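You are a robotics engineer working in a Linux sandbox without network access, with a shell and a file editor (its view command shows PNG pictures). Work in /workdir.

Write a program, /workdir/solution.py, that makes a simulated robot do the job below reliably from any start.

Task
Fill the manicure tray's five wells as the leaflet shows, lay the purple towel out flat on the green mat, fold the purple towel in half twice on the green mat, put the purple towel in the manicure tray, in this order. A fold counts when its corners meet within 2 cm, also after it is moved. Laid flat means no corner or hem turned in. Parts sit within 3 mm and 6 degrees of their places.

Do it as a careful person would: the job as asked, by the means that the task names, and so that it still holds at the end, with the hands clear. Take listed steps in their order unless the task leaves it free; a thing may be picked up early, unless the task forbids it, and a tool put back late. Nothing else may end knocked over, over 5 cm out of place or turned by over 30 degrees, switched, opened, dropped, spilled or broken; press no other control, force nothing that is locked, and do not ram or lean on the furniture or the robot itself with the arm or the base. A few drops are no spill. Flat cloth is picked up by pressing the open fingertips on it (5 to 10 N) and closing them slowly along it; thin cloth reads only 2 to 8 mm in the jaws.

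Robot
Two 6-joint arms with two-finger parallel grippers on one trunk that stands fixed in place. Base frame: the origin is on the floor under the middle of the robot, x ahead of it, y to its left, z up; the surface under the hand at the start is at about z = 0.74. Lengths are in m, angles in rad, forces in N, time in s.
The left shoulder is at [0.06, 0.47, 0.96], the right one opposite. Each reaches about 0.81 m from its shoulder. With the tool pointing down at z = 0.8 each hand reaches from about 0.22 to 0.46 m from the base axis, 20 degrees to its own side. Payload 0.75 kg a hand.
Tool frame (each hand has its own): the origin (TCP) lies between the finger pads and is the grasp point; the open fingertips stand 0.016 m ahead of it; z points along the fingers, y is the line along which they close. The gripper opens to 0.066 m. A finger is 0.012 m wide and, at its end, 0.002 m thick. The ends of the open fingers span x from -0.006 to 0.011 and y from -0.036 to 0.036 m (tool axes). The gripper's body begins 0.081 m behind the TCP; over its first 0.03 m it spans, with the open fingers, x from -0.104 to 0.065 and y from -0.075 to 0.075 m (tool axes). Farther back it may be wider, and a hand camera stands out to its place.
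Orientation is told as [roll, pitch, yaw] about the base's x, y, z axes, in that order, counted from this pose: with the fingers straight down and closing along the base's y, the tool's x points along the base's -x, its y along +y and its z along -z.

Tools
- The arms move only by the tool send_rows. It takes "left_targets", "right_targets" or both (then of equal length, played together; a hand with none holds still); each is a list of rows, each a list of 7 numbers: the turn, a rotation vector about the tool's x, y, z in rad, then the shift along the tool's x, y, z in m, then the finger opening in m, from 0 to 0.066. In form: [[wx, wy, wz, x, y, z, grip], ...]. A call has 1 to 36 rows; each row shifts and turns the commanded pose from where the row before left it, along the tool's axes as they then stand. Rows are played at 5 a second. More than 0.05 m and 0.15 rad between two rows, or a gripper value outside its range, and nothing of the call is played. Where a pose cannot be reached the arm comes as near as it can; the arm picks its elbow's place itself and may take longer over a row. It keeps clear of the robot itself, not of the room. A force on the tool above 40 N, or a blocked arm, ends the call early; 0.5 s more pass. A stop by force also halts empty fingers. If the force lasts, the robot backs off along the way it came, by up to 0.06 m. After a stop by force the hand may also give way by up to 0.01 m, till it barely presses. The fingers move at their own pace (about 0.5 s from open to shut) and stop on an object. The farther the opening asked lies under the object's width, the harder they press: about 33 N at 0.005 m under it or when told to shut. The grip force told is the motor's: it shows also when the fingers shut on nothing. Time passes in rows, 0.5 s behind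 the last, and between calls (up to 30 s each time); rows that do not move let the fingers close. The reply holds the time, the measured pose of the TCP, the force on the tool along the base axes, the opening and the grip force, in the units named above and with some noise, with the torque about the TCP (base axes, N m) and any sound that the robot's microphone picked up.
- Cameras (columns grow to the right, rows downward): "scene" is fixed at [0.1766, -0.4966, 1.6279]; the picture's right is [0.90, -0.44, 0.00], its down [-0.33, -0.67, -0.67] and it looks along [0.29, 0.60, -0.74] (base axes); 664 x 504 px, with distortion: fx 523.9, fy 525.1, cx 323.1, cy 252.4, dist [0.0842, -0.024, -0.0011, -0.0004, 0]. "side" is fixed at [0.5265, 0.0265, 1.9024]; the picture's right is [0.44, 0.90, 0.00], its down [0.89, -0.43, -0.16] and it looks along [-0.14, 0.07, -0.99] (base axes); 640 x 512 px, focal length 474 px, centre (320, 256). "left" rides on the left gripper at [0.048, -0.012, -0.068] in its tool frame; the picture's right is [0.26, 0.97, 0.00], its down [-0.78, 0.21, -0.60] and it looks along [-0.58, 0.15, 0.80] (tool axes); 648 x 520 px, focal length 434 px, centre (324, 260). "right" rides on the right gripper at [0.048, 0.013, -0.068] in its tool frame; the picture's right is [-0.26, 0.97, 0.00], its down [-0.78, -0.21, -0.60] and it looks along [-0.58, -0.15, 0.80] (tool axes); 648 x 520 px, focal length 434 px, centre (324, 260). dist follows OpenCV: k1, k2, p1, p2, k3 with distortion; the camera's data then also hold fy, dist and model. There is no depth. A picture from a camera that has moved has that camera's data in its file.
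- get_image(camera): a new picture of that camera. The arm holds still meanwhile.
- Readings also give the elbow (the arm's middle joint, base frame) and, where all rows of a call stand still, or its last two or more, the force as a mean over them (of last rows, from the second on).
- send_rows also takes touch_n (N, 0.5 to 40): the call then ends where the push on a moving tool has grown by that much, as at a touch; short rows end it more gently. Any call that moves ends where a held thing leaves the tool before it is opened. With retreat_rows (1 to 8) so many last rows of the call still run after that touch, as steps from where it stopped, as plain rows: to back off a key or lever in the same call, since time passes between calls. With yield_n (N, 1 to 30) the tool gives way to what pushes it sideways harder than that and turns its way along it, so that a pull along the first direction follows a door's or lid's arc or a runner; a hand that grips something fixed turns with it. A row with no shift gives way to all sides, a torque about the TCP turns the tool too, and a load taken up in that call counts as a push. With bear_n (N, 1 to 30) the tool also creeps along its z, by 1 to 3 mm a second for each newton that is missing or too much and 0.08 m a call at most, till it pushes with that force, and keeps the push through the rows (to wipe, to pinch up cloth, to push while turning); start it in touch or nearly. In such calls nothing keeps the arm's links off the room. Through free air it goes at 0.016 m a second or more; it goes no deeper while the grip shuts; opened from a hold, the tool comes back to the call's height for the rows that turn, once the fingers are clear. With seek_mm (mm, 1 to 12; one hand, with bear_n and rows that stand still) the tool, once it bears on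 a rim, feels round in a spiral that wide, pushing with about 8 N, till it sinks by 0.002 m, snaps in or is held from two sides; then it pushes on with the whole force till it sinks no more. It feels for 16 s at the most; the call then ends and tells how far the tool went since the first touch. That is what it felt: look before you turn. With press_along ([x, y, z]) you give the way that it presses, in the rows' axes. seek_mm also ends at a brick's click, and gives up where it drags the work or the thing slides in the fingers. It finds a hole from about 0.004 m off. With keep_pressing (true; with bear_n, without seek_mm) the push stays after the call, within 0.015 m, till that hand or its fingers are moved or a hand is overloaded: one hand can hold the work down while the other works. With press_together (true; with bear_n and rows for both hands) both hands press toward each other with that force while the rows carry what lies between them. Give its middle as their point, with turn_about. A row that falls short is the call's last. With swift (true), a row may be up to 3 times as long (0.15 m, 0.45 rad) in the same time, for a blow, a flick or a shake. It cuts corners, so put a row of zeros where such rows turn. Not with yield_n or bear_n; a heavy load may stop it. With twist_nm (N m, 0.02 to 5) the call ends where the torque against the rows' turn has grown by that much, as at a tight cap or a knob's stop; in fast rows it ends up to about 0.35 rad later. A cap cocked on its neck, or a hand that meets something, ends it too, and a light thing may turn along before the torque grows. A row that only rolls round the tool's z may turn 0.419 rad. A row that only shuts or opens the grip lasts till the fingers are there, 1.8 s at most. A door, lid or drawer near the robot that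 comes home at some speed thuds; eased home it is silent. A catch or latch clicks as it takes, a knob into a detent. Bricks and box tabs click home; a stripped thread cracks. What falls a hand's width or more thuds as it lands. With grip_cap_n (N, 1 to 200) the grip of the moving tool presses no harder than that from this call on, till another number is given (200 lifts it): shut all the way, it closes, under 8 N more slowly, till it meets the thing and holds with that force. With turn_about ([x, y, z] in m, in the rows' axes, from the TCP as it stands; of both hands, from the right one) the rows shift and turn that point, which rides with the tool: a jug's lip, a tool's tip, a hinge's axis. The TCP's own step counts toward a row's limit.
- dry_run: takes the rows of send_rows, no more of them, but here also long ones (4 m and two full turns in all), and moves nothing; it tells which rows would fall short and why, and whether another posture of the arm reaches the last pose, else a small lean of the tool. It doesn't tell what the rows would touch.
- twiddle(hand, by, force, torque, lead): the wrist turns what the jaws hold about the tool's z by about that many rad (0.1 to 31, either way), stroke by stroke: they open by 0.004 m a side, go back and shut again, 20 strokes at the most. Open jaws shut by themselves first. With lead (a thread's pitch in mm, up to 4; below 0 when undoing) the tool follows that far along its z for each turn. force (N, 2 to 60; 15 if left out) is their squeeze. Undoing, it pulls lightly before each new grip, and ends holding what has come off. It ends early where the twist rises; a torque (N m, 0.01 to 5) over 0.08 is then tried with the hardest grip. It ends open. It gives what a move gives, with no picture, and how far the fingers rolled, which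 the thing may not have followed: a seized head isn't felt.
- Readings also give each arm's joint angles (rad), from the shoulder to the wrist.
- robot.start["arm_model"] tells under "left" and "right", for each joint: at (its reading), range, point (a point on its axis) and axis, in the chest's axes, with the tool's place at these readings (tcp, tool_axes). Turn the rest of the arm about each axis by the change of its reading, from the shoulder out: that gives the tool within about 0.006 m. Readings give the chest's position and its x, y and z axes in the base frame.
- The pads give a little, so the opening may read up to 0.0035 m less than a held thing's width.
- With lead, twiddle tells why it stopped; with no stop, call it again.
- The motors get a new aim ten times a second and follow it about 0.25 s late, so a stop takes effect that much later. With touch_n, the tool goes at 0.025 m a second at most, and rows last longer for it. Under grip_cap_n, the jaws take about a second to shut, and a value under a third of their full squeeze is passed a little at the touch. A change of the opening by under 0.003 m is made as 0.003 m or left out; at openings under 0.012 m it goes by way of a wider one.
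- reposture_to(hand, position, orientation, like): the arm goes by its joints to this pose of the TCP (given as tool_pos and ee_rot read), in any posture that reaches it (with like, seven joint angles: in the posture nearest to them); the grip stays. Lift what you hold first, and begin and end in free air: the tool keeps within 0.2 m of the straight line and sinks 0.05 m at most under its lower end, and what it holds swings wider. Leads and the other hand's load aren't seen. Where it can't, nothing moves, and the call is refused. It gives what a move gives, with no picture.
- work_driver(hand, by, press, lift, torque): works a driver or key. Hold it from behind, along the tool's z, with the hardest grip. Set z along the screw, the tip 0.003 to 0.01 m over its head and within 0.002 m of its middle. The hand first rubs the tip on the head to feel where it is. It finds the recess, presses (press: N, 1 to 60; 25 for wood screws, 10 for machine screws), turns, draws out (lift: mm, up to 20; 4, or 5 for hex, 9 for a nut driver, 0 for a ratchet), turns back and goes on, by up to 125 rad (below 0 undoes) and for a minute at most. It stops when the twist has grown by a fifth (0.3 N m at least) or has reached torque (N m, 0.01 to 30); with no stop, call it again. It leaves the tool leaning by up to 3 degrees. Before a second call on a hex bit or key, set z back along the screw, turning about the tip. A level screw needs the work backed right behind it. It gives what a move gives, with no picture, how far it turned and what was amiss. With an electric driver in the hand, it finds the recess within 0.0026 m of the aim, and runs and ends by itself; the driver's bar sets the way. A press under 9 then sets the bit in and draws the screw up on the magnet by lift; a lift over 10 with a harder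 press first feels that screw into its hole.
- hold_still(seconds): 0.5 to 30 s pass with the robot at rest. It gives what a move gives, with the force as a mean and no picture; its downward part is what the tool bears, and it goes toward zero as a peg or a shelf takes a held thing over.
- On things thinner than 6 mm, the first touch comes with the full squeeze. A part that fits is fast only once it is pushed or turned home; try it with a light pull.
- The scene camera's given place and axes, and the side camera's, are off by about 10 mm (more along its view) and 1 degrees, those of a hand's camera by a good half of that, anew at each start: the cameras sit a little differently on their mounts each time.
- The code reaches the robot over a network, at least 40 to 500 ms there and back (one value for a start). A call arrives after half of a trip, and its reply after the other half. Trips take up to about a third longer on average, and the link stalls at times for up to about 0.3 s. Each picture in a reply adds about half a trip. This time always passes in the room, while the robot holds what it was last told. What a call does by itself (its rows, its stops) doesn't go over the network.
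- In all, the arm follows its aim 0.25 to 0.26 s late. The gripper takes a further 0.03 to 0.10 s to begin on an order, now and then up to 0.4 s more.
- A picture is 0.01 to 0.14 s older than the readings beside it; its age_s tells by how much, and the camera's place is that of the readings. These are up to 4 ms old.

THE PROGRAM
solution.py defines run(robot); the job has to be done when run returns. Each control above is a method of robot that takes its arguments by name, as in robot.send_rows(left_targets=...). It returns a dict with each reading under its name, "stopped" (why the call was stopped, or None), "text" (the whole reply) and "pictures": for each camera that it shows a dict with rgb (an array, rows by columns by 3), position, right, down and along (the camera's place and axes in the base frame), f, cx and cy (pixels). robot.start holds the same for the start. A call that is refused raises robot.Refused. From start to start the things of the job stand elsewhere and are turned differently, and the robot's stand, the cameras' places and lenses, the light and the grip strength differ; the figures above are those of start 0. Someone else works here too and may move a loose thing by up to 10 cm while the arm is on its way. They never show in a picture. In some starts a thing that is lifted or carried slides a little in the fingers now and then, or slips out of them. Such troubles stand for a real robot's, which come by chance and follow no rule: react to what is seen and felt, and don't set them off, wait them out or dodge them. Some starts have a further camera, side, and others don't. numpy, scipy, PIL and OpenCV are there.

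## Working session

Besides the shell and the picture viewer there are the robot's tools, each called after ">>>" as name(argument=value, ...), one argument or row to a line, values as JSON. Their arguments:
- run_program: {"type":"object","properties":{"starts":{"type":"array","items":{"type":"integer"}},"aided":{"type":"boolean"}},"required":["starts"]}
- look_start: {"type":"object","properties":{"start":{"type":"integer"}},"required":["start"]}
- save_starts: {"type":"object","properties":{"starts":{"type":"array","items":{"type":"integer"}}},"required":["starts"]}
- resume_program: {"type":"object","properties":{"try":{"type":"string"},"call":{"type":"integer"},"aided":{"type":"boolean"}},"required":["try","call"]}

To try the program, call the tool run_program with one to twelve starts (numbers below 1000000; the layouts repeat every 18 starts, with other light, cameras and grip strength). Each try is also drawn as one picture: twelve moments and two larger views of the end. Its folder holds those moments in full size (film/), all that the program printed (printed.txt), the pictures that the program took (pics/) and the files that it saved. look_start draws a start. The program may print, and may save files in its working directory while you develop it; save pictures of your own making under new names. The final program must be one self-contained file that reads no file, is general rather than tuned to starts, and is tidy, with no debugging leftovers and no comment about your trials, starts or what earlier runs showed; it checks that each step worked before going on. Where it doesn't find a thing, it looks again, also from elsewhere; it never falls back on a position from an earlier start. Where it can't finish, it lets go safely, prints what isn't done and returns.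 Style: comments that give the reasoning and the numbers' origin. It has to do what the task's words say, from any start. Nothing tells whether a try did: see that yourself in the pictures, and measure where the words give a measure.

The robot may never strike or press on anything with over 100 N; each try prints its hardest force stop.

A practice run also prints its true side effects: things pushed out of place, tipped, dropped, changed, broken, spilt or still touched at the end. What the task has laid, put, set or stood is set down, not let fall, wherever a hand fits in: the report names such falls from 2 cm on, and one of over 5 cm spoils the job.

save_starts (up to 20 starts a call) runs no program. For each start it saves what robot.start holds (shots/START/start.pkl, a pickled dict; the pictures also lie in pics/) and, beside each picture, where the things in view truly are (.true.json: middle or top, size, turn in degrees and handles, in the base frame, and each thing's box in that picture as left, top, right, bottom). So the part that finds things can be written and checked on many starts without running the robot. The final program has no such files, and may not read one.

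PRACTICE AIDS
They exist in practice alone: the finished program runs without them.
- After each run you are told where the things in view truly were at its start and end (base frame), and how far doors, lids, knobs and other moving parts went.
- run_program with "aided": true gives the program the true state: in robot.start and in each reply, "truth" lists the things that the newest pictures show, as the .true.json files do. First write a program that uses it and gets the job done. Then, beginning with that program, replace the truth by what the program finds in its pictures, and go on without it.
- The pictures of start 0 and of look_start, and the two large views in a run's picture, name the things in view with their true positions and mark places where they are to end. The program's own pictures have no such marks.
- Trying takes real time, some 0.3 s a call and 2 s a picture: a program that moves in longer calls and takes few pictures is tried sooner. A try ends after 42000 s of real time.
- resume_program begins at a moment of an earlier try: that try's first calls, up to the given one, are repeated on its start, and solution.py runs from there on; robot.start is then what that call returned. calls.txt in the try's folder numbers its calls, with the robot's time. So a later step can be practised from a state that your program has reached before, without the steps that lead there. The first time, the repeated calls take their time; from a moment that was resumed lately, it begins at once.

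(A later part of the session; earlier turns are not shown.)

```bash
cd /workdir; cat src/h_cloth.py
```

```text
# ======================================================================================
# Seeing and holding cloth
# ======================================================================================

TOWEL = np.array([0.293, 0.396])             # width and length, measured on the flat towel
LAYER = 0.006                                # the height that each loose layer of it takes up
NIP = np.array([FINGER_MIDDLE, 0.0, TIP])    # where cloth leaves the jaws, in the tool's frame
BITE = 0.03                                  # how far inside a hem the inner fingertip comes down
HELD = 0.012                                 # most of that slides out again; this much stays in the jaws
NO_CLOTH = 0.0012                            # one layer reads 2.4 mm or more, empty jaws under 0.5 mm
RIDGE = 0.036                                # the breadth of cloth that is gathered into a ridge
PLAINNESS = (0.24, 0.2, 0.16)                # a corner's score: wrinkles stay under the first, and few pass the last

# A way to take hold: what speaks against it, the line along which the jaws close, their opening,
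# and the tool's poses with open and with shut jaws.
Pinch = collections.namedtuple("Pinch", "cost across opening wide shut")
NO_PINCH = Pinch(np.inf, *[None] * 4)


def crossing(point, way, other_point, other_way):
    return point + way * ((other_point - point) @ left_of(other_way)) / (way @ left_of(other_way))


def give(side, tool):
    """How much too deep a command must be to press with about 10 N. The farther an arm reaches, the softer it is."""
    return np.interp(norm((tool.p - SHOULDER[side])[:2]), [0.3, 0.7], [0.002, 0.013])


def colour_steps(view, start, end, z, offsets):
    """How sharply the colour changes across each of some parallel lines (NaN where a line is not seen).

    The lines lie 1 mm apart, at `offsets` to the left of start-end. The weave averages out along them.
    """
    lines = np.linspace(start, end, 16)[:, None] + offsets[:, None] * left_of(unit(end - start))
    pixels = view.project(at_height(lines, z))
    profile = np.log(sample(view.rgb, pixels) + 0.02).mean(axis=0)
    steps = np.abs(ndimage.correlate1d(profile, [-0.5, -0.5, 0, 0.5, 0.5], axis=0, mode="nearest")).max(axis=1)
    return np.where(view.shows(pixels).all(axis=0), steps, np.nan)


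def disc_share(mask, radius):
    """How much of a disc round each cell the mask fills."""
    return cv2.filter2D(mask.astype(np.float32), -1, disc(radius) / disc(radius).sum())


def wedge_scores(view, patch):
    """For each cell of a level patch, how plainly two hems start there that run about along its rows and columns."""
    pixels = view.project(patch)
    image = np.log(sample(view.rgb, pixels) + 0.02).astype(np.float32)
    size, starts = image.shape[:2], []
    for angle in np.r_[-30:31:6, 60:121:6]:
        turned = cv2.getRotationMatrix2D((size[0] / 2, size[1] / 2), float(angle), 1)
        rows = cv2.blur(cv2.warpAffine(image, turned, size, borderMode=cv2.BORDER_REPLICATE), (7, 1))
        steps = np.abs(ndimage.gaussian_filter1d(rows, 1.0, axis=0, order=1)).max(axis=2)
        # Only the crests of narrow steps count, since the shading on a curved layer is broad. The weave gives 0.003.
        edges = np.maximum(ndimage.white_tophat(steps, size=(9, 1)) - 0.003, 0)
        edges = ndimage.maximum_filter1d(edges * (steps > 0.99 * ndimage.maximum_filter1d(steps, 3, axis=0)), 3, axis=0)
        edges /= edges + 0.008   # so a faint hem on cloth counts nearly as much as a plain one on the mat
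        ahead, behind = (np.min([np.roll(edges, -cell, axis=1) for cell in cells], axis=0)
                         for cells in ((2, 7, 12, 17), (-6, -10)))
        starts.append(cv2.warpAffine(ahead - behind, turned, size, flags=cv2.WARP_INVERSE_MAP | cv2.INTER_LINEAR))
    cloth = ndimage.gaussian_filter(sample(view.paint("purple").view(np.uint8), pixels), 1.0) > 0.5
    cloth, shown = ndimage.binary_fill_holes(cloth), view.shows(pixels)
    wedges = np.reshape(starts, (2, -1, *size)).max(axis=1).min(axis=0).clip(0) * (grown(cloth, 4) & shrunk(shown, 4))
    # A corner that barely peeps out has no hems to speak of, but it leaves less than half of a small disc purple.
    share = disc_share(cloth, 6)
    tips = 7 * (0.48 - share) * (cloth & shrunk(shown, 8) & (share > 0.15))
    return np.maximum(wedges, ndimage.maximum_filter(tips, 3))


def find_corners(views, frame):
    """The corners of stacked layers and how plainly each shows, in a frame whose x and y run about along their hems."""
    grid = Grid((-0.04, -0.04), (0.07, 0.07), 0.0005)
    heights = np.arange(MAT_Z + 0.001 - frame.p[2], 0.022, 0.0015)
    places = np.vstack([at_height(grid.xy[4:-30:2, 4:-30:2].reshape(-1, 2), z) for z in heights])
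    eyes, scores = [frame.inner(view.pose.p) for view in views], []
    for view, eye in zip(views, eyes):
        wedges = ndimage.gaussian_filter(wedge_scores(view, frame.outer(at_height(grid.xy, 0.0))), 1.0)
        scores.append(sample(wedges, grid.cells(eye + (places - eye) * eye[2] / (eye[2] - places[:, 2:]))))
    scores, found, plainness = np.array(scores), [], []
    while True:
        joint = [0.4, 0.6] @ np.sort(scores, axis=0)[:2]   # a corner must show in all views, or plainly in all but one
        if joint.max() < min(PLAINNESS):
            break
        found.append(places[joint.argmax()])
        plainness.append(joint.max())
        offsets = places - found[-1]
        scores[:, norm(offsets * [1, 1, 0.8]) < 0.005] = 0
        for ray, score in zip(found[-1] - eyes, scores):
            aside = (offsets - ray * offsets[:, 2:] / ray[2])[:, :2]
            # What lies on the same ray is accounted for now, and what lies under this layer cannot be seen.
            score[(norm(aside) < 0.003) | ((aside.min(axis=1) > -0.001) & (offsets[:, 2] < -LAYER))] = 0
    return np.reshape(found, (-1, 3)), np.array(plainness)


def ground_corners(views, frame, ground):
    """The corners, in that frame, of the patch of ground that no view shows bare.

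    One is the bottom layer's. There are more where a layer that overhangs it droops to the ground.
    """
    spots = Grid((-0.025, -0.025), (0.055, 0.055), 0.0005).xy
    floor = frame.p[2] - 3 * LAYER
    points, votes = at_height(frame.outer(at_height(spots, 0.0)), floor + 0.0015), []
    for view in views:
        pixels, rays = view.project(points), view.pose.p - points
        # A ray that has left the compartment by the time it is as high as the brim is cut off by it.
        clear = np.abs(ground(points + rays * 0.016 / rays[..., 2:])[..., 2] - floor) < 0.003
        # Even in the shade and in the ground's glow the cloth has more blue than green; mat and wood have less.
        blueness = ndimage.gaussian_filter(sample(view.rgb, pixels) @ [0.0, -1.05, 1.0], 1.0)
        votes.append((view.shows(pixels) & shrunk(clear, 4)) * np.sign(blueness))
    patches = blobs(grown(shrunk((np.min(votes, axis=0) >= 0) & (np.max(votes, axis=0) > 0), 2), 2), 1000)
    covered = ndimage.binary_fill_holes(patches[0]) if patches else np.zeros(spots.shape[:2], bool)
    share = disc_share(covered, 8)
    inward = unit(np.stack(np.gradient(ndimage.gaussian_filter(share, 1.0)), axis=-1))
    share = np.where(covered & (spots.max(axis=-1) < 0.03), share, 1.0)
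    tips = (share == ndimage.minimum_filter(share, 17)) & (share < 0.43) & (inward.min(axis=-1) > 0.15)
    return spots[tips] - 0.0007   # blur rounds them off by that much


class Footprint:
    """The ground that the towel covers: the places that look purple in every view that shows them."""

    def __init__(self, views, z=MAT_Z + LAYER / 2):
        self.views, self.z, self.grid = views, z, Grid(*WORK_AREA, 0.002)
        masks = [ndimage.binary_fill_holes(view.paint("purple")) for view in views]
        purple = painted_share(views, masks, at_height(self.grid.xy, z), 1) > 0.8
        patches = blobs(grown(shrunk(grown(purple, 3), 4), 1), 1000)   # closes slits and drops slivers
        if not patches:
            raise Setback("the towel is not to be seen there")
        self.mask = ndimage.binary_fill_holes(patches[0])
        self.area = self.mask.sum() * self.grid.cell ** 2
        self.middle = self.grid.xy[self.mask].mean(axis=0)
        self.outline = self.grid.points(outlines(self.mask, 1.0)[0][0])

    def rim(self):
        """Spots all round, a little outside the outline."""
        return self.grid.points(outlines(grown(self.mask, 5))[0][0][::12])

    def corners(self, reach=14):
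        """The outline's pointed places as (point, direction into the cloth, angle), sharpest first."""
        ring = self.outline
        before, after = (unit(np.roll(ring, shift, axis=0) - ring) for shift in (reach, -reach))
        inward = unit(before + after)
        convex = self.covers(ring + 0.008 * inward)
        angles = np.where(convex, np.arccos(np.clip((before * after).sum(axis=1), -1, 1)), np.pi)
        peaks = np.flatnonzero((angles == ndimage.minimum_filter1d(angles, reach + 1, mode="wrap")) & (angles < 2.7))
        return [(ring[i], inward[i], angles[i]) for i in sorted(peaks, key=angles.__getitem__)]

    def corner_near(self, corner, *ways):
        """Where two sides of the outline meet that run from about `corner` in about these directions."""
        for _ in range(3):
            sides = []
            for way in ways:
                along, aside = (self.outline - corner) @ way, (self.outline - corner) @ left_of(way)
                # The tip itself is left out, since it may be rounded or stand up.
                near = (along > 0.018) & (along < 0.07) & (np.abs(aside) < np.minimum(0.8 * along, 0.04))
                slope, start = np.polyfit(along[near], aside[near], 1) if near.sum() > 10 else (0.0, 0.0)
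                sides += [corner + start * left_of(way), way + np.clip(slope, -0.4, 0.4) * left_of(way)]
            corner = crossing(*sides)
        return corner

    def quad(self):
        """The corners of a four-sided outline, anticlockwise from the near right one."""
        box = cv2.boxPoints(cv2.minAreaRect(self.outline.astype(np.float32))).astype(float)
        box = box[np.argsort([heading(corner - box.mean(axis=0)) for corner in box])]
        return np.array([self.corner_near(box[i], unit(box[i - 1] - box[i]), unit(box[i - 3] - box[i])) for i in range(4)])

    def oblong(self, size, play):
        """The corners, once the outline is found to be a rectangle of this size with no more than `play` sticking out."""
        corners = self.quad()
        excess = np.sort(norm(corners - np.roll(corners, -1, axis=0))) - np.repeat(size, 2)
        # The bend of a fold may take up 3 cm of a side.
        if excess.min() < -0.032 or max(excess.max(), np.abs(hull_gap(self.outline, corners)).max()) > play:
            raise Setback("it does not lie neatly folded")
        return corners

    def covers(self, points):
        return sample(self.mask.view(np.uint8), self.grid.cells(points)) > 0.5

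    def hem_share(self, start, end):
        """Along how much (0 to 1) of the line between two points an edge is to be seen."""
        stops, offsets = np.linspace(start, end, 15)[1:-1], np.arange(-0.02, 0.02, 0.001)
        steps = np.array([colour_steps(view, a, b, self.z + LAYER, offsets).max() for view in self.views
                          for a, b in zip(stops, stops[1:])])
        # Plain cloth gives steps of 0.03, a hem on the mat 0.3 and more, and one on cloth anything in between.
        return np.nansum(np.clip((steps - 0.03) / 0.06, 0, 1)) / max(1, np.isfinite(steps).sum())


class Hands:
    """Pinching, carrying and letting go of cloth. Places are those of the nip between the fingertips."""

    def __init__(self, bench):
        self.bench, self.rig = bench, bench.rig
        self.holding = {}   # side -> the hand's yaw less the heading of the finger that came down on the cloth
        self.blanks = {side: self.rig.look(side) for side in SHOULDER}
        for view in self.blanks.values():   # these only tell what a camera would see past the open fingers
            view.hidden[:] = False
            self.rig.hide_fingers(view, OPEN)

    def nip(self, side):
        return self.rig.aim[side].outer(NIP)

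    def lean(self, side):
        """The level vector towards which, and by whose length, the fingers are swung from straight down."""
        fingers = self.rig.aim[side].R[:, 2]
        return unit(fingers[:2]) * np.arccos(np.clip(-fingers[2], -1, 1))

    def yaw(self, side):
        """Where the hand's camera would face if the fingers were swung straight down."""
        swing = tool_axes(0.0, norm(self.lean(side)), heading(self.lean(side))) @ DOWN_POSE
        return heading(-swing.T @ self.rig.aim[side].R[:, 0])

    def pose_at(self, side, point, yaw, lean=(0.0, 0.0)):
        """The hand with its nip at a point, leaning as nearly as wanted as the arm's reach lets it."""
        way = outward(side, point)[:2]
        most = min(1.5, 0.78 + 4 * max(0.0, point[2] - MAT_Z - 0.01))   # more, and the hand's body would touch down
        for share in (1.0, 0.8, 0.6, 0.4, 0.2, 0.0):
            for extra in np.arange(0, 1.6, 0.04):
                swing = np.multiply(lean, share * np.clip(1.3 - extra, 0, 1)) + extra * way
                R = tool_axes(yaw, min(norm(swing), most), heading(swing))
                tool = Pose(point - R @ NIP, R)
                q = joints_for(side, tool)
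                # The last joint turns against the yaw. If it seems to turn with it, it would have to pass its stop.
                if abs(MIRROR[side] * q[5] + wrap(yaw - heading(way))) < np.pi and self.bench.allows(side, tool, 0.01):
                    # A lean that is merely wished for must not straighten the wrist or come near anything.
                    if not share or (q[4] * np.cos(q[3]) > 0.3 and self.bench.gap(arm_points(side, tool), ground=False) > 0.015):
                        return tool
                    break
        raise Setback("the towel would have to go beyond the arm's reach")

    # ---- taking hold ----

    @staticmethod
    def astride(toe, across, R, opening, roll):
        """The tool with its outer fingertip at `toe`, rolled so that the inner one is the higher."""
        R = turn(-roll * at_height(left_of(across), 0.0)) @ R
        return Pose(toe + R[:, 1] * np.sign(R[:2, 1] @ across) * opening / 2 - R @ NIP, R)

    def pinch_plan(self, side, edge, inward, layers=1, slack=0.5, ending=None):
        """The best way to pinch an edge of the cloth.

        The jaws close along `inward`, or up to `slack` radians off it. The inner fingertip pins the
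        cloth and stays put; the outer one slides along the ground and turns the hem up. `ending` is
        the heading that the inner finger is to get later, for which the wrist must have room.
        """
        def room(tool, width):
            return self.bench.room(side, tool, width, ["tray"], touching=True) if self.bench.allows(side, tool, 0.008) else 0.0

        bite, margin = BITE + 0.01 * min(layers - 1, 2), 0.006 + 0.002 * layers
        opening = bite + margin
        roll = 0.004 * (layers - 1) / opening   # pressed layers are 4 mm thick
        best = NO_PINCH
        for off in sorted(np.linspace(-slack, slack, 1 + 2 * int(np.ceil(slack / 0.13))), key=abs):
            across = towards(heading(inward) + off)
            pin = edge + inward * bite
            level = self.bench.ground([pin, pin - across * opening])[:, 2].max()
            bearing = heading(outward(side, pin)) - (0 if ending is None else wrap(ending - heading(inward)) / 2)
            yaw = bearing + wrap(heading(across) + np.pi / 2 - bearing, np.pi)
            for lean in np.arange(0, 0.8, 0.06) * np.sign(towards(yaw) @ outward(side, pin)[:2]):
                cost = abs(off) + 0.6 * lean ** 2
                if cost >= best.cost:
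                    break
                R = tool_axes(yaw, lean, yaw)
                wide = self.astride(at_height(pin - across * opening, level), across, R, opening, roll)
                shut = self.astride(at_height(pin, level + min(0.6 * roll * opening, 0.003)), across, R, 0.0, 1.5 * roll)
                least = room(wide, opening) and min(room(wide, opening), room(shut, 0.0))
                cost += 30 * max(0.0, 0.02 - least)
                if least > 0.004 and cost < best.cost:
                    best = Pinch(cost, across, opening, wide, shut)
        return best

    def ridge_plan(self, side, point, across):
        """A plan like that for gathering a ridge at a point, with both fingertips on the cloth."""
        bearing = heading(outward(side, point))
        yaw = bearing + wrap(heading(across) + np.pi / 2 - bearing, np.pi)
        for lean in np.arange(0.3, 0.8, 0.06):
            R = tool_axes(yaw, lean, yaw)
            tool = Pose(self.bench.ground(point) - R @ NIP, R)
            if self.bench.allows(side, tool, 0.008):
                return Pinch(0.6 * lean ** 2, across, RIDGE, tool, tool)
        return NO_PINCH

    def pinch(self, plans):
        """Carry out a pinch plan with each named hand, and lift the cloth a little."""
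        rig = self.rig
        if any(plan is NO_PINCH for plan in plans.values()):
            raise Setback("that part of the towel is out of reach")
        _, across, openings, wide, shut = (dict(zip(plans, part)) for part in zip(*plans.values()))
        idle = {side: self.bench.hub(side) for side in SHOULDER.keys() - plans.keys() - self.holding.keys()}
        if idle:
            self.bench.travel(idle)
        self.bench.travel({side: tool.shifted(UP * 0.09) for side, tool in wide.items()}, TABLE_Z + 0.16, grips=openings)
        rig.creep({side: tool.shifted(UP * 0.03) for side, tool in wide.items()}, [0.5, 1.0])
        heights = self.press_down(wide, 0.03)
        rig.follow({side: [shut[side].shifted(UP * heights[side])] for side in plans}, 0.002,
                   grips={side: 0.0 for side in plans}, rest=3, grip_cap_n=200)
        self.holding.update({side: wrap(self.yaw(side) - heading(across[side])) for side in plans})
        for side in plans:
            rig.trim[side][:] = 0
        rig.follow({side: [shut[side].shifted(UP * 0.045)] for side in plans}, 0.012)
        self.check_hold()

    def press_down(self, tools, height):
        """Lower the hands step by step from a height above these poses until they press. Returns the last heights."""
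        gives = {side: give(side, tool) for side, tool in tools.items()}
        heights, going = dict.fromkeys(tools, height), list(tools)
        while going:
            heights.update({side: max(heights[side] - 1.4 * gives[side], -gives[side]) for side in going})
            self.rig.follow({side: [tools[side].shifted(UP * heights[side])] for side in going}, 0.008)
            # Cloth that is thicker than was thought ends it early.
            going = [side for side in going if heights[side] > -gives[side] and self.rig.miss(side)[5] > -1.8 * gives[side]]
        return heights

    def check_hold(self):
        if any(self.rig.width(side) < NO_CLOTH for side in self.holding):
            raise Setback("the towel is not in the fingers")

    # ---- carrying ----

    def carry(self, paths, faces=None, leans=None, step=0.025, rest=0):
        """Take the nips through their lists of points.

        On the way each hand swings evenly to its lean, and turns until the finger that came
        down on the cloth is on the side that `faces` gives as a heading.
        """
        poses = {}
        for side, path in paths.items():
            line = np.vstack([self.nip(side), path])
            shares = np.linspace(0, 1, 1 + len(path) * max(1, 8 // len(path)))[1:]
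            points = np.array([np.interp(shares, np.linspace(0, 1, len(line)), axis) for axis in line.T]).T
            # Counted from the arm's own direction, the yaw never passes through the wrist's stop.
            first = last = wrap(self.yaw(side) - heading(outward(side, line[0])))
            if faces:
                last += wrap(faces[side] + self.holding[side] - heading(outward(side, line[-1])) - first)
            last = np.clip(last, -2.7, 2.7)
            lean, new_lean = self.lean(side), leans[side] if leans else 0.0
            poses[side] = [self.pose_at(side, point, heading(outward(side, point)) + first + share * (last - first),
                                        lean + share * (new_lean - lean)) for point, share in zip(points, shares)]
        self.rig.follow(poses, step, rest=rest)
        self.check_hold()

    def slide(self, side, start, end, height):
        """Press the open fingertips on a pile of cloth, which is then this high, and draw it along the mat."""
        rig = self.rig
        tools = [self.pose_at(side, at_height(point, MAT_Z + height), heading(start - end))
                 for point in np.linspace(start, end, 9)]
        self.bench.travel({side: tools[0].shifted(UP * 0.09), OTHER[side]: self.bench.hub(OTHER[side])}, TABLE_Z + 0.16)
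        rig.creep({side: tools[0].shifted(UP * 0.03)}, [0.5, 1.0])
        self.press_down({side: tools[0]}, 0.03)
        rig.follow({side: [tool.shifted(-UP * give(side, tool)) for tool in tools[1:]]}, 0.015)
        rig.trim[side][:] = 0
        rig.move(side, tools[-1].shifted(UP * 0.09))

    def settle(self, points):
        """Bring the nips the last few centimetres to their points, as exactly as may be."""
        for side in points:
            self.rig.retrim(side)
        self.rig.creep({side: self.pose_at(side, point, self.yaw(side), self.lean(side)) for side, point in points.items()},
                       [0.6, 1.0], 0.01)

    def let_go(self, backs):
        """Open the named hands and draw each away along its level direction, then up."""
        rig = self.rig
        rig.set_jaws({side: [min(OPEN, max(0.0, rig.width(side)) + 0.018)] for side in backs})
        for side in backs:
            self.holding.pop(side, None)
            rig.trim[side][5] = max(rig.trim[side][5], 0.0) + 0.008   # friction now works the other way
        rig.follow({side: [rig.aim[side].shifted(at_height(0.025 * back, z)) for z in (0.025, 0.09)]
                    for side, back in backs.items()}, 0.015)
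        rig.set_jaws({side: [OPEN] for side in backs})

    # ---- looking ----

    def glance(self, spots, views, distance):
        """One more registered view by each free hand, from where it best shows the spots least seen so far."""
        bench, spots = self.bench, at_height(spots, MAT_Z)
        need = 0.2 ** sum((view.shows(view.project(spots)) for view in views), np.zeros(len(spots)))
        free = [side for side in SHOULDER if side not in self.holding]
        free.sort(key=lambda side: norm(spots.mean(axis=0) - SHOULDER[side]))
        goals, lookers = {}, []
        for side in free:
            other = goals.get(OTHER[side], None if OTHER[side] in free else self.rig.aim[OTHER[side]])
            posts = (tool for tool in self._posts(side, spots, need / need.sum(), distance, views)
                     if other is None or bench.apart(side, tool, other) > 0.07)
            goals[side] = next(posts, None)
            lookers += [side] * bool(goals[side])
            goals[side] = goals[side] or bench.hub(side)
        bench.travel(goals, rest=1)
        fresh = [self.rig.look(side) for side in lookers]
        if fresh:
            bench.register(fresh)
        return fresh

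    def close_posts(self, point, inward):
        """Hands and poses that see a corner of the cloth from near by, from outside and from well apart.

        The first three look down on it. The others, as far as there is room for them, look in under
        the layers: about along each hem, and in between. A slope of 0.42 rad just clears the tray's brim.
        """
        def ray(off, slope):
            return at_height(np.cos(slope) * towards(heading(inward) + off), -np.sin(slope))

        rays = [ray(off, slope) for off in np.arange(-1.8, 1.9, 0.2) for slope in np.arange(0.42, 1.5, 0.12)]
        posts = []
        for off, slope in ((0.8, 1.02), (0.0, 1.14), (-1.0, 1.02), (-1.2, 0.42), (0.0, 0.42), (1.0, 0.42)):
            misses = norm(np.array(rays) - ray(off, slope))
            nearest = [rays[i] for i in np.argsort(misses) if (rays[i][2] < -0.65 if slope > 1 else misses[i] < 0.42)]
            found = next(((sight, post) for sight in nearest for post in self._posts_along(point, sight)), None)
            if found:
                rays = [other for other in rays if norm(other - found[0]) > 0.33]
                posts.append(found[1])
            elif slope > 1:
                raise Setback("its corners cannot be looked at")
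        return posts

    def _posts_along(self, point, sight):
        """The hands and poses that see a point along a line of sight, the nearest and least rolled first."""
        bench, bearing = self.bench, heading(sight)
        line = np.linspace(point, point - 0.17 * sight, 20)
        if bench.gap(line, ["tray"], ground=False) < 0.012 or bench.gap(line[-1:]) < 0.04:
            return
        # The window is the angle between that line and the fingers.
        for distance, roll, side, window in itertools.product(
                (0.17, 0.22), sorted(np.linspace(-2.4, 2.4, 13), key=abs), SHOULDER, (0.42, 0.68, 0.95)):
            R = turn(roll * sight) @ tool_axes(bearing, np.arccos(-sight[2]) - window, bearing)
            ahead = distance * unit([-np.tan(window), -0.1 * MIRROR[side], 1.0])
            R = turn(np.cross(R @ unit(ahead), sight)) @ R
            tool = Pose(point - R @ (ahead + self.rig.cal.mount[side].p), R)
            if bench.allows(side, tool, 0.02) and bench.room(side, tool) > 0.022:
                yield side, tool

    def _posts(self, side, spots, weights, distance, views):
        """Poses to look from, best first: steep, near, clear of the fingers, and soon got to."""
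        blank, middle, posts = self.blanks[side], (spots.mean(axis=0) + weights @ spots) / 2, []
        for yaw in heading(outward(side, middle)) + np.arange(-2.5, 2.6, 0.5):
            for lean, more in ((-0.2, 0.0), (0.15, 0.08), (0.45, 0.0), (0.5, 0.15)):
                tool = self.bench.viewpoint(side, middle, yaw, distance + more, lean)
                if tool is None or tool.p[1] * MIRROR[side] > -0.02:   # each hand keeps to its own side
                    continue
                camera = tool @ self.rig.cal.mount[side]
                if all(norm(camera.p - view.pose.p) > 0.25 * distance for view in views):
                    pixels, rays = blank.project(spots, camera), camera.p - spots
                    clear = np.all([blank.shows(pixels + [margin, 10], 20) for margin in (-15, 15)], axis=0)
                    worth = weights @ (clear * unit(rays)[:, 2] * np.sqrt(distance / norm(rays)))
                    posts.append((worth - 0.04 * norm(self.rig.aim[side].twist_to(tool)[:3]), tool))
        return [tool for _, tool in sorted(posts, key=lambda post: -post[0])]
```

```bash
cd /workdir; cat src/i_towel.py src/j_job.py
```

```text
# ======================================================================================
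# Steps 2 to 4: the towel
# ======================================================================================

INWARD = {side: np.array([0.0, MIRROR[side]]) for side in SHOULDER}   # from each hand towards the other
ATTEMPTS = 30    # cloth never falls the same way twice, so a poor fold is undone and made anew
PATIENCE = 36000   # seconds of real time after which no attempt is begun, of the 42000 that there are
MEET = 0.019     # the 2 cm within which the corners have to meet, less the error of measuring
NEAREST = 0.23   # cloth that hangs nearer than this would touch the robot's plinth
CLEAR = 0.36     # a packet that hangs from this height clears the bottles
# Round the second fold the outer layer has half a circle of one layer's thickness farther to go, so its
# corners fall short of the inner ones. Jaws that close SLANT radians askew for the first fold shift the
# layers by a third of that, which shares the shortfall out between the strip's two ends.
SHORTFALL, SLANT = 3 * LAYER, 0.2


def round_about(point, radius):
    return point[:2] + radius * circle(12)


def axes_of(corners):
    """The directions away from the robot and to the left, of corners that run anticlockwise from the near right."""
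    along = unit(corners[2] + corners[3] - corners[0] - corners[1])
    return -left_of(along), along


class Towel:
    """Lays the towel out, folds it twice and puts it in the tray."""

    def __init__(self, bench):
        self.bench, self.rig, self.hands = bench, bench.rig, Hands(bench)
        self.last_seen = bench.mat.p if bench.heap is None else bench.heap.data.mean(axis=0)
        self.open_ground = np.array([max(bench.mat.p[0] - 0.085, 0.43), 0.0])   # both hands reach it, and the edge is far
        self.loose_end = np.full(2, np.inf)   # where the towel's own corners lie while it is folded twice
        bench.heap = None

    def run(self, began):
        for _ in range(ATTEMPTS):
            try:
                self.put_down()
                strip = self.fold_lengthwise(self.lay_flat())
                self.stow(self.draw_near(self.fold_across(strip)))
                return
            except Setback as setback:
                print(f"towel: {setback}")
            if time.monotonic() - began > PATIENCE:
                break
        raise Failure("the towel could not be folded neatly and put in the tray")

    def put_down(self):
        """Lower whatever is held to the mat and let go of it."""
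        hands = self.hands
        empty = [side for side in SHOULDER if side not in hands.holding or self.rig.width(side) < NO_CLOTH]
        if empty:
            hands.let_go({side: np.zeros(2) for side in empty})
            self.bench.travel({side: self.bench.hub(side) for side in empty})
        if hands.holding:
            nips = {side: np.maximum(hands.nip(side), [0, -1, MAT_Z + 0.36]) for side in hands.holding}
            middle = np.mean(list(nips.values()), axis=0)
            self.last_seen = np.array([self.bench.mat.p[0] - 0.04, 0.03, middle[2]])
            spots = {side: self.last_seen + 0.9 * (nip - middle) for side, nip in nips.items()}
            hands.carry({side: [nips[side], spot, at_height(spot, MAT_Z + 0.04)] for side, spot in spots.items()})
            hands.let_go({side: np.zeros(2) for side in spots})

    def see(self, spots, distance=0.4, z=MAT_Z + LAYER / 2):
        """The towel's footprint, looked for among the spots first, with all its rim seen twice if may be."""
        views = []
        for _ in range(4):
            views += self.hands.glance(spots, views, distance)
            try:
                shape = Footprint(views, z)
            except Setback:
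                views = self.bench.sweep()
                shape = Footprint(views, z)
            spots = shape.rim()
            if np.min(sum(view.shows(view.project(at_height(spots, z))) for view in views)) >= 2:
                break
        if shape.middle[0] < self.bench.mat.p[0] + TABLE_FRONT:
            raise Failure("the towel is no longer on the table")
        self.last_seen = shape.middle
        return shape

    def see_end(self, point, radius, z=MAT_Z + LAYER / 2):
        """The footprint round a point where the towel lies while a hand holds up the rest of it."""
        views = []
        for _ in range(2):
            views += self.hands.glance(round_about(point, radius), views, 0.28)
        return Footprint(views, z)

    # ---- laying out ----

    def lay_flat(self):
        """Drape the towel by a long hem until it is seen to lie flat on the mat. Returns its corners."""
        shape, drapes = self.see(round_about(self.last_seen, 0.17)), 0
        for _ in range(8):
            if self.lies_flat(shape):
                return shape.quad()
            hem = self.free_hem(shape) if shape.area > 0.7 * TOWEL.prod() and drapes < 3 else None
            if hem is None:
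                shape, drapes = self.open_out(shape), 0
                hem = self.free_hem(shape)
            if hem is not None:
                shape, drapes = self.spread(*hem), drapes + 1
        raise Setback("it would not lie flat")

    def lies_flat(self, shape):
        """A turned-in hem makes a side short, and a turned-in corner leaves the place bare where the hems meet."""
        corners = shape.quad()
        sides = norm(corners - np.roll(corners, -1, axis=0))
        return (shape.area > 0.96 * TOWEL.prod() and np.all(np.abs(sides - np.tile(TOWEL, 2)) < 0.012)
                and cdist(corners, shape.outline).min(axis=1).max() < 0.012
                and np.all(np.abs(self.bench.mat.inner(at_height(corners, 0.0))[:, :2]) < LANDMARKS["mat"][:2] / 2)
                and all(plan is not NO_PINCH for plan in self.ridge_plans(corners).values()))

    def free_hem(self, shape):
        """(pinch plans, span, face) for the best long hem that lies free from corner to corner, or None."""
        best = (np.inf, None)
        for right, left in itertools.permutations([corner for corner in shape.corners() if corner[2] < 2.4], 2):
            length = norm(left[0] - right[0])
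            if left[0][1] - right[0][1] < 0.12 or not TOWEL[1] - 0.07 < length < TOWEL[1] + 0.025:
                continue
            share = shape.hem_share(right[0], left[0])
            # Lifted by this hem, the side that is up now faces the way in which the cloth lies from it.
            face = 0.0 if (shape.middle - right[0]) @ left_of(left[0] - right[0]) < 0 else np.pi
            # The far edge of a towel that lies double is a fold and no hem.
            if share > 0.35 and (face == 0 or shape.area > 0.7 * TOWEL.prod()):
                plans = {side: self.hands.pinch_plan(side, *corner[:2], slack=0.7, ending=face)
                         for side, corner in (("left", left), ("right", right))}
                cost = (0.3 * sum(plan.cost for plan in plans.values()) - 3 * share + 20 * abs(length - TOWEL[1])
                        + max(left[2], 1.9) + max(right[2], 1.9) + 0.1 * face)
                if cost < best[0]:
                    best = (cost, (plans, min(length, TOWEL[1]) - 0.024, face))
        return best[1]

    def spread(self, plans, span, face):
        """Lift the towel by the ends of a long hem and drape it over the mat."""
        mat = self.bench.mat.p
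        far = min(mat[0] + TOWEL[0] / 2, 0.685)   # the right arm reaches no corner beyond that
        middle = np.array([far - TOWEL[0] / 2, mat[1] - 0.01])
        self.hands.pinch(plans)
        self.drape(span, TOWEL[0] - HELD, [far - 0.022, middle[1]], {side: face for side in SHOULDER})
        self.hands.let_go({side: unit([1.0, 0.0] - 0.5 * INWARD[side]) for side in SHOULDER})
        return self.see(middle + 0.75 * TOWEL * circle(4), 0.45)

    def drape(self, span, drop, end, faces):
        """Hang the cloth, `drop` long, between the hands and draw it over the table's front edge up to `end`.

        The edge strokes it smooth, and its free parts trail towards the robot.
        """
        def carry(*stops, **options):
            self.hands.carry({side: [at_height([x, end[1]] - INWARD[side] * (span - slack) / 2, MAT_Z + z)
                                     for x, z, slack in stops] for side in SHOULDER},
                             faces, {side: 0.55 * INWARD[side] for side in SHOULDER}, **options)

        front = self.bench.mat.p[0] + TABLE_FRONT
        before = max(front - 0.03, NEAREST)
        slack = max(0.02, span - norm(self.hands.nip("left") - self.hands.nip("right")))
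        carry((front + 0.15, 0.2, slack), (front + 0.13, drop + 0.07, 0.02))
        carry((before, drop + 0.05, 0.0), rest=2)
        shares = np.array([0.2, 0.4, 0.6, 0.75, 0.88])
        radii = drop - 0.05 + shares * (end[0] - front - drop + 0.05)
        carry((before, drop - 0.05, 0.0), *zip(front + radii * np.sin(shares * np.pi / 2), radii * np.cos(shares * np.pi / 2),
                                               0 * shares), (end[0], 0.02, 0.0), step=0.018)

    def open_out(self, shape):
        """Turn a heap into two overlapping triangles, the upper one with a free long hem.

        However the towel is held, its lowest point is a corner; and held by a corner, its
        lowest point is the opposite one. Draped by those two, it folds along its diagonal.
        """
        hands = self.hands
        side, plan = self.first_pinch(shape)
        hands.pinch({side: plan})
        if norm(shape.middle - self.bench.tray.p[:2]) < 0.2:   # straight up, so as not to drag it over the bottles
            hands.carry({side: [at_height(shape.middle, MAT_Z + z) for z in (0.17, 0.4)]})
        for _ in range(6):
            length = self.hang(side)
            self.take_lowest_corner(side, length)
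            if length > norm(TOWEL) - 0.05:
                break
            hands.carry({side: [at_height(hands.nip(side)[:2] - 0.25 * length * INWARD[side], MAT_Z + 0.04)]},
                        leans={side: 0.5 * INWARD[side]})
            hands.let_go({side: -INWARD[side]})
            side = OTHER[side]
        else:
            raise Setback("it would not hang by one corner")
        drop = TOWEL.prod() / norm(TOWEL)
        end = np.array([self.bench.mat.p[0] + 0.06, 0.04])
        self.drape(length - HELD - 0.025, drop, end, self.facing_each_other())
        hands.let_go({side: -INWARD[side] for side in SHOULDER})
        return self.see(end + [[0, -0.25], [0, 0.25], [-drop, -0.1], [-drop, 0.1]], 0.45)

    def first_pinch(self, shape):
        """The hand and the plan by which to lift a heap. Chance decides between like ones, so that no failure recurs."""
        choices = [(np.inf, "left", NO_PINCH)]
        for (point, inward, angle), side in itertools.product(shape.corners(), SHOULDER):
            if norm(point - self.loose_end) < 0.05:   # with both fingertips on a packet, only its top layers come up
                bonus, plan = 2.0, self.hands.pinch_plan(side, point + 0.018 * inward, inward, slack=1.2)
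            else:
                bonus, plan = np.random.uniform(0, 0.3), self.hands.pinch_plan(side, point, inward, 2, slack=1.2)
            choices.append((plan.cost + abs(angle - np.pi / 2) - bonus, side, plan))
        self.loose_end = np.full(2, np.inf)
        return min(choices, key=lambda choice: choice[0])[1:]

    def facing_each_other(self):
        """Faces that put a finger of each holding hand, whichever needs less of the wrist, towards the other hand."""
        return {side: -np.copysign(np.pi / 2, offset) for side, offset in self.hands.holding.items()}

    def hang(self, side):
        """Let the towel hang free from one hand, and see with the other how far down it reaches."""
        hands, bench, other = self.hands, self.bench, OTHER[side]
        top = at_height(self.open_ground - 0.03 * INWARD[side], MAT_Z + norm(TOWEL) + 0.05)
        bench.travel({other: bench.hub(other)})
        hands.carry({side: [top + (hands.nip(side) - top) * [0.7, 0.7, 0.55], top]}, self.facing_each_other(), step=0.03)
        views = []
        for x, y in ((0.27, 0.36), (0.5, 0.3)):
            post = np.array([x, y * MIRROR[side], TRAVEL_Z])
            bench.travel({other: hands.pose_at(other, post, heading(top - post), 0.55 * unit((top - post)[:2]))}, rest=1)
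            views.append(self.rig.look(other))
        views += bench.fixed_views()
        column = Grid(top - 0.14, top + 0.14, 0.008).xy.reshape(-1, 2)
        points = np.vstack([at_height(column, z) for z in np.arange(MAT_Z + 0.01, top[2] - 0.15, 0.008)])
        points = points[painted_share(views, [view.paint("purple") for view in views], points) > 0.9]
        if not len(points):
            raise Setback("it is not seen to hang from the hand")
        # The very tip is too thin and dark to show.
        return min(self.rig.tool(side).outer(NIP)[2] - points[:, 2].min() + 0.015, norm(TOWEL) - HELD)

    def take_lowest_corner(self, side, length):
        """Trail the hanging towel so that its lowest corner comes to lie flat, and pinch that with the other hand."""
        hands, way, spot = self.hands, INWARD[side], self.open_ground
        stops = ((0.09, length), (-0.03, length - 0.05), (-0.12, length - 0.11), (-0.45 * length, 0.55 * length))
        hands.carry({side: [at_height(spot + y * way, MAT_Z + z) for y, z in stops]}, self.facing_each_other(),
                    {side: 0.4 * way}, step=0.022)
        corners = [corner for corner in self.see_end(spot, 0.1).corners()
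                   if norm(corner[0] - spot) < 0.2 and corner[0][0] > self.bench.mat.p[0] + TABLE_FRONT + 0.04]
        if not corners:
            raise Setback("its lowest corner is not to be seen")
        point, inward, _ = max(corners, key=lambda corner: norm(corner[0] - hands.nip(side)[:2]) - 0.03 * max(corner[2], 1.8))
        hands.pinch({OTHER[side]: hands.pinch_plan(OTHER[side], point, inward, slack=1.2)})

    # ---- folding ----

    def ridge_plans(self, corners):
        """Pinches just inside the middles of the short hems."""
        away, along = axes_of(corners)
        middles = {"right": corners[:2].mean(axis=0), "left": corners[2:].mean(axis=0)}
        return {side: self.hands.ridge_plan(side, middle + MIRROR[side] * 0.022 * along - 0.004 * away,
                                            towards(heading(away) - SLANT)) for side, middle in middles.items()}

    def fold_lengthwise(self, corners):
        """Lift the towel by its middle line, so that it hangs double, and lay it down so. Returns the strip."""
        def carry(stops, lean, **options):
            hands.carry({side: [at_height([max(x, NEAREST), end[1]] - INWARD[side] * span / 2, MAT_Z + z) for x, z in stops]
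                         for side in SHOULDER}, {side: -SLANT for side in SHOULDER},
                        {side: 0.3 * INWARD[side] + [lean, 0.0] for side in SHOULDER}, **options)

        hands, mat = self.hands, self.bench.mat.p
        end = np.array([max(mat[0] - 0.025, 0.46), mat[1] + 0.015])
        hands.pinch(self.ridge_plans(corners))
        span = norm(hands.nip("left") - hands.nip("right")) - 0.003
        carry([(corners[:, 0].mean(), 0.16), (end[0] - 0.24, 0.175)], 0.0, step=0.02, rest=2)
        # The hems touch down on a shallow slope, so that both of them trail and neither is tucked under.
        carry([(end[0] - 0.21, 0.135), (end[0] - 0.13, 0.1), (end[0] - 0.06, 0.06), (end[0], 0.014)], -0.5, step=0.012)
        hands.let_go({side: np.array([1.0, 0.0]) for side in SHOULDER})
        strip = self.see(end + [[-0.14, -0.2], [0, -0.2], [0, 0.2], [-0.14, 0.2]], 0.36, MAT_Z + 1.5 * LAYER)
        return strip.oblong(TOWEL * [0.5, 1], 0.025)   # the pinches leave bulges in the fold

    def fold_across(self, corners):
        """Bring the strip's left end over onto its right one. Returns the packet."""
        def carry(*stops):
            for x, share, z, lean in stops:
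                hands.carry({side: [at_height(end + x * away + share * length * along, MAT_Z + z)]},
                            {side: heading(-along)}, {side: lean * along}, step=0.014)

        hands, side = self.hands, "left"
        away, along = axes_of(corners)
        hands.pinch({side: hands.pinch_plan(side, corners[3] + 0.053 * away, -along, 2, 0.1)})
        inset = 0.051 * away + 0.059 * along
        end = corners[0] + inset
        length = norm(end - hands.nip(side)[:2])
        carry((0, 0.93, 0.06, 0.3), (0.003, 0.8, 0.09, 0.6), (0.01, 0.6, 0.12, 0.6), (0.015, 0.45, 0.15, 0.5),
              (0.015, 0.33, 0.165, 0.4))
        end = self.see_end(corners[0] + 0.03 * (away + along), 0.06, MAT_Z + 2 * LAYER).corner_near(corners[0], away, along)
        end = end + inset
        self.bench.travel({OTHER[side]: self.bench.hub(OTHER[side])})
        carry((0.012, 0.17, 0.13, 0.2), (0.006, 0.06, 0.08, 0), (0, 0.015, 0.05, 0))
        hands.settle({side: at_height(end, MAT_Z + 0.024)})
        hands.let_go({side: -along})
        return self.see_packet(end + 0.02 * away + 0.045 * along)

    def draw_near(self, corners):
        """Slide the packet along the mat to where the left arm is stiff enough to pinch all four layers."""
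        start = corners.mean(axis=0) + [0.0, 0.015]
        end = np.array([min(start[0], 0.47), self.bench.mat.p[1] + 0.14])
        self.hands.slide("left", start, end, 0.016)
        return self.see_packet(end - [0.0, 0.02])

    def see_packet(self, middle, way=(1.0, 1.0)):
        """The corners of the twice folded towel's outline, from the loose end, where `way` leads into the cloth."""
        shape = self.see(round_about(middle, 0.12), 0.28, MAT_Z + 2 * LAYER)
        first = np.argmin(shape.quad() @ way)
        self.loose_end = shape.quad()[first]
        # The layers' fair play makes it a little larger than a quarter. One that has slipped away shows.
        return np.roll(shape.oblong(TOWEL / 2 + [0.003, 0.007], 0.012), -first, axis=0)

    def loose_corners(self, corners, strict=False):
        """Where the towel's own corners lie, near the first corner of the packet's outline; the bottom one last.

        The second layer may droop over the bottom one and pass for it. With `strict` both have to be seen.
        """
        bench, views, inward = self.bench, [], unit(corners[2] - corners[0])
        foot = at_height(corners[0], bench.ground(corners.mean(axis=0))[2])
        frame = Pose(foot + UP * 3 * LAYER, turn_z(heading(axes_of(corners)[0])))
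        for side, tool in self.hands.close_posts(foot + at_height(0.01 * inward, LAYER), inward):
            bench.travel({side: tool, OTHER[side]: bench.hub(OTHER[side])}, MAT_Z + 0.14, rest=1)
            views.append(self.rig.look(side))
        bench.register(views)
        (candidates, plainness), lowest = find_corners(views[:3], frame), ground_corners(views, frame, bench.ground)
        for least in PLAINNESS:
            found = candidates[plainness > least]
            upper = found[found[:, 2] > -2 * LAYER]
            upper = upper[np.argsort(upper @ [0.7, 0.7, 1.0]), :2]
            lower = np.vstack([found[found[:, 2] <= -2 * LAYER, :2], lowest])
            # Top and bottom share the shortfall. If half of that is missing, a fainter corner was overlooked.
            if len(upper) > 1 and len(lower) and upper[-1, 1] + lower[:, 1].max() - 2 * upper[:-1, 1].min() > SHORTFALL / 2:
                break
        else:
            raise Setback("its corners cannot be made out")
        # Being short, the bottom layer can only peep out beside the second one's long hem.
        peeps = np.vstack([lowest, found[found[:, 2] < -1.5 * LAYER, :2]]) @ [-1, 1]
        if strict and not any(peep > peeps.min() + 0.003 for peep in peeps[:len(lowest)]):
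            raise Setback("its bottom corner is hidden")
        return frame.outer(at_height(np.vstack([upper, lower[np.argsort(lower.sum(axis=1))]]), 0.0))[:, :2]

    # ---- putting away ----

    def berth(self):
        """Where in the tray the packet's loose corners are to lie, and the direction in which it is to trail from there."""
        tray = self.bench.tray
        middle = tray.outer(at_height(np.mean(COMPARTMENT, axis=0), 0.0))[:2]
        axes = tray.R[:2, :2] * np.sign(tray.R[:2, :2] @ TOWEL @ outward("left", middle)[:2])   # loose corners nearest
        # Most of the spare room goes to their side, so that they can be seen over the brim. The packet's
        # stiff second fold swings it by 0.1 rad as it goes down.
        return middle + axes @ ([0.033, 0.027] - np.ptp(COMPARTMENT, axis=0) / 2), towards(heading(axes @ TOWEL) + 0.1)

    def lift_packet(self, corners, loose):
        """Lift the packet by its four loose corners, which keeps them together, until it hangs."""
        way, middle = unit(corners[2] - corners[0]), (loose.mean(axis=0) + loose[-1]) / 2
        corner = middle + way * ((loose - middle) @ way).min()
        plan = self.hands.pinch_plan("left", corner + 0.01 * way, way, 4, 0.25)
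        if plan is not NO_PINCH:
            plan = plan._replace(shut=plan.shut.shifted(at_height(0.008 * plan.across, 0.0)))
        self.hands.pinch({"left": plan})
        self.swing_packet(corner, way, [(0.105, 0.12)], step=0.018)
        # Half way up, a layer that was missed still lies where it was. One that drops out later takes 1 to 2 mm with it.
        width, bared = self.rig.width("left"), at_height(round_about(corner + 0.04 * way, 0.008), MAT_Z + LAYER)
        for view in self.hands.glance(round_about(corner + 0.04 * way, 0.05), [], 0.28):
            if painted_share([view], [view.paint("purple")], bared, 1).mean() > 0.5:
                raise Setback("its bottom layer was left behind")
        self.bench.travel({"right": self.bench.hub("right")})
        self.swing_packet(corner, way, [(0.175, 0.2), (0.235, 0.265), (0.235, CLEAR)], step=0.018)
        if self.rig.width("left") < width - 0.001:
            raise Setback("one of its layers has slipped out of the fingers")

    def swing_packet(self, corner, way, stops, lean=0.0, **options):
        """Carry the held corners through stops that are given as distance from a place along a way, and height."""
        self.hands.carry({"left": [at_height(corner + ahead * way, MAT_Z + z) for ahead, z in stops]},
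                         {"left": heading(way)}, {"left": lean * way}, **options)

    def lay_packet(self, corner, way):
        """Trail the hanging packet down so that its loose corners come to lie at a place. Returns it, those first."""
        self.swing_packet(corner, way, [(0.23, 0.22), (0.195, 0.18), (0.135, 0.125), (0.08, 0.068)], 0.35, step=0.012)
        self.hands.settle({"left": self.bench.ground(corner + 0.055 * way) + UP * 0.022})
        self.hands.let_go({"left": -0.6 * way})
        return self.see_packet(corner + 0.125 * way, way)

    def stow(self, corners):
        bench = self.bench
        loose = self.loose_corners(corners)
        if pdist(loose).max() > MEET:
            raise Setback("its corners do not meet")
        if not bench.tray_in_place(self.hands.glance(round_about(bench.tray.p, 0.16), [], 0.4)):
            bench.sweep()
            bench.places = {part: bench.tray @ part.well for part in PARTS}
        goal, way = self.berth()
        self.lift_packet(corners, loose)
        self.swing_packet(goal, way, [(0.23, CLEAR)], 0.35, step=0.02, rest=3)
        if not bench.tray_in_place([self.rig.look("left")] + bench.fixed_views()):
            raise Setback("the tray is no longer where it was")
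        corners = self.lay_packet(goal, way)
        if box_distance(bench.tray.inner(at_height(corners, 0.0))[:, :2], *COMPARTMENT).max() > 0.015:
            raise Setback("it hangs over the tray's brim")
        if pdist(self.loose_corners(corners, strict=True)).max() > MEET:
            raise Setback("its corners have come apart in the tray")


# ======================================================================================
# The job
# ======================================================================================

def run(robot):
    began, troubles = time.monotonic(), (Setback, Failure, robot.Refused)
    bench = Bench(Rig(robot))
    worker = filling = Filling(bench)
    undone = "filling the wells, and laying out, folding and putting away the towel"
    try:
        filling.run()
        undone = "laying out, folding and putting away the towel"
        worker = Towel(bench)
        worker.run(began)
        worker, undone = filling, "keeping the parts in their wells"
        filling.check()   # the towel passed close by them
        print("Done: the wells are filled, and the towel lies folded in the tray.")
    except troubles as trouble:
        print(f"Not done: {undone} ({trouble}).")
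        with contextlib.suppress(*troubles):
            worker.put_down()
    with contextlib.suppress(*troubles):
        bench.travel({side: bench.hub(side) for side in SHOULDER})
```

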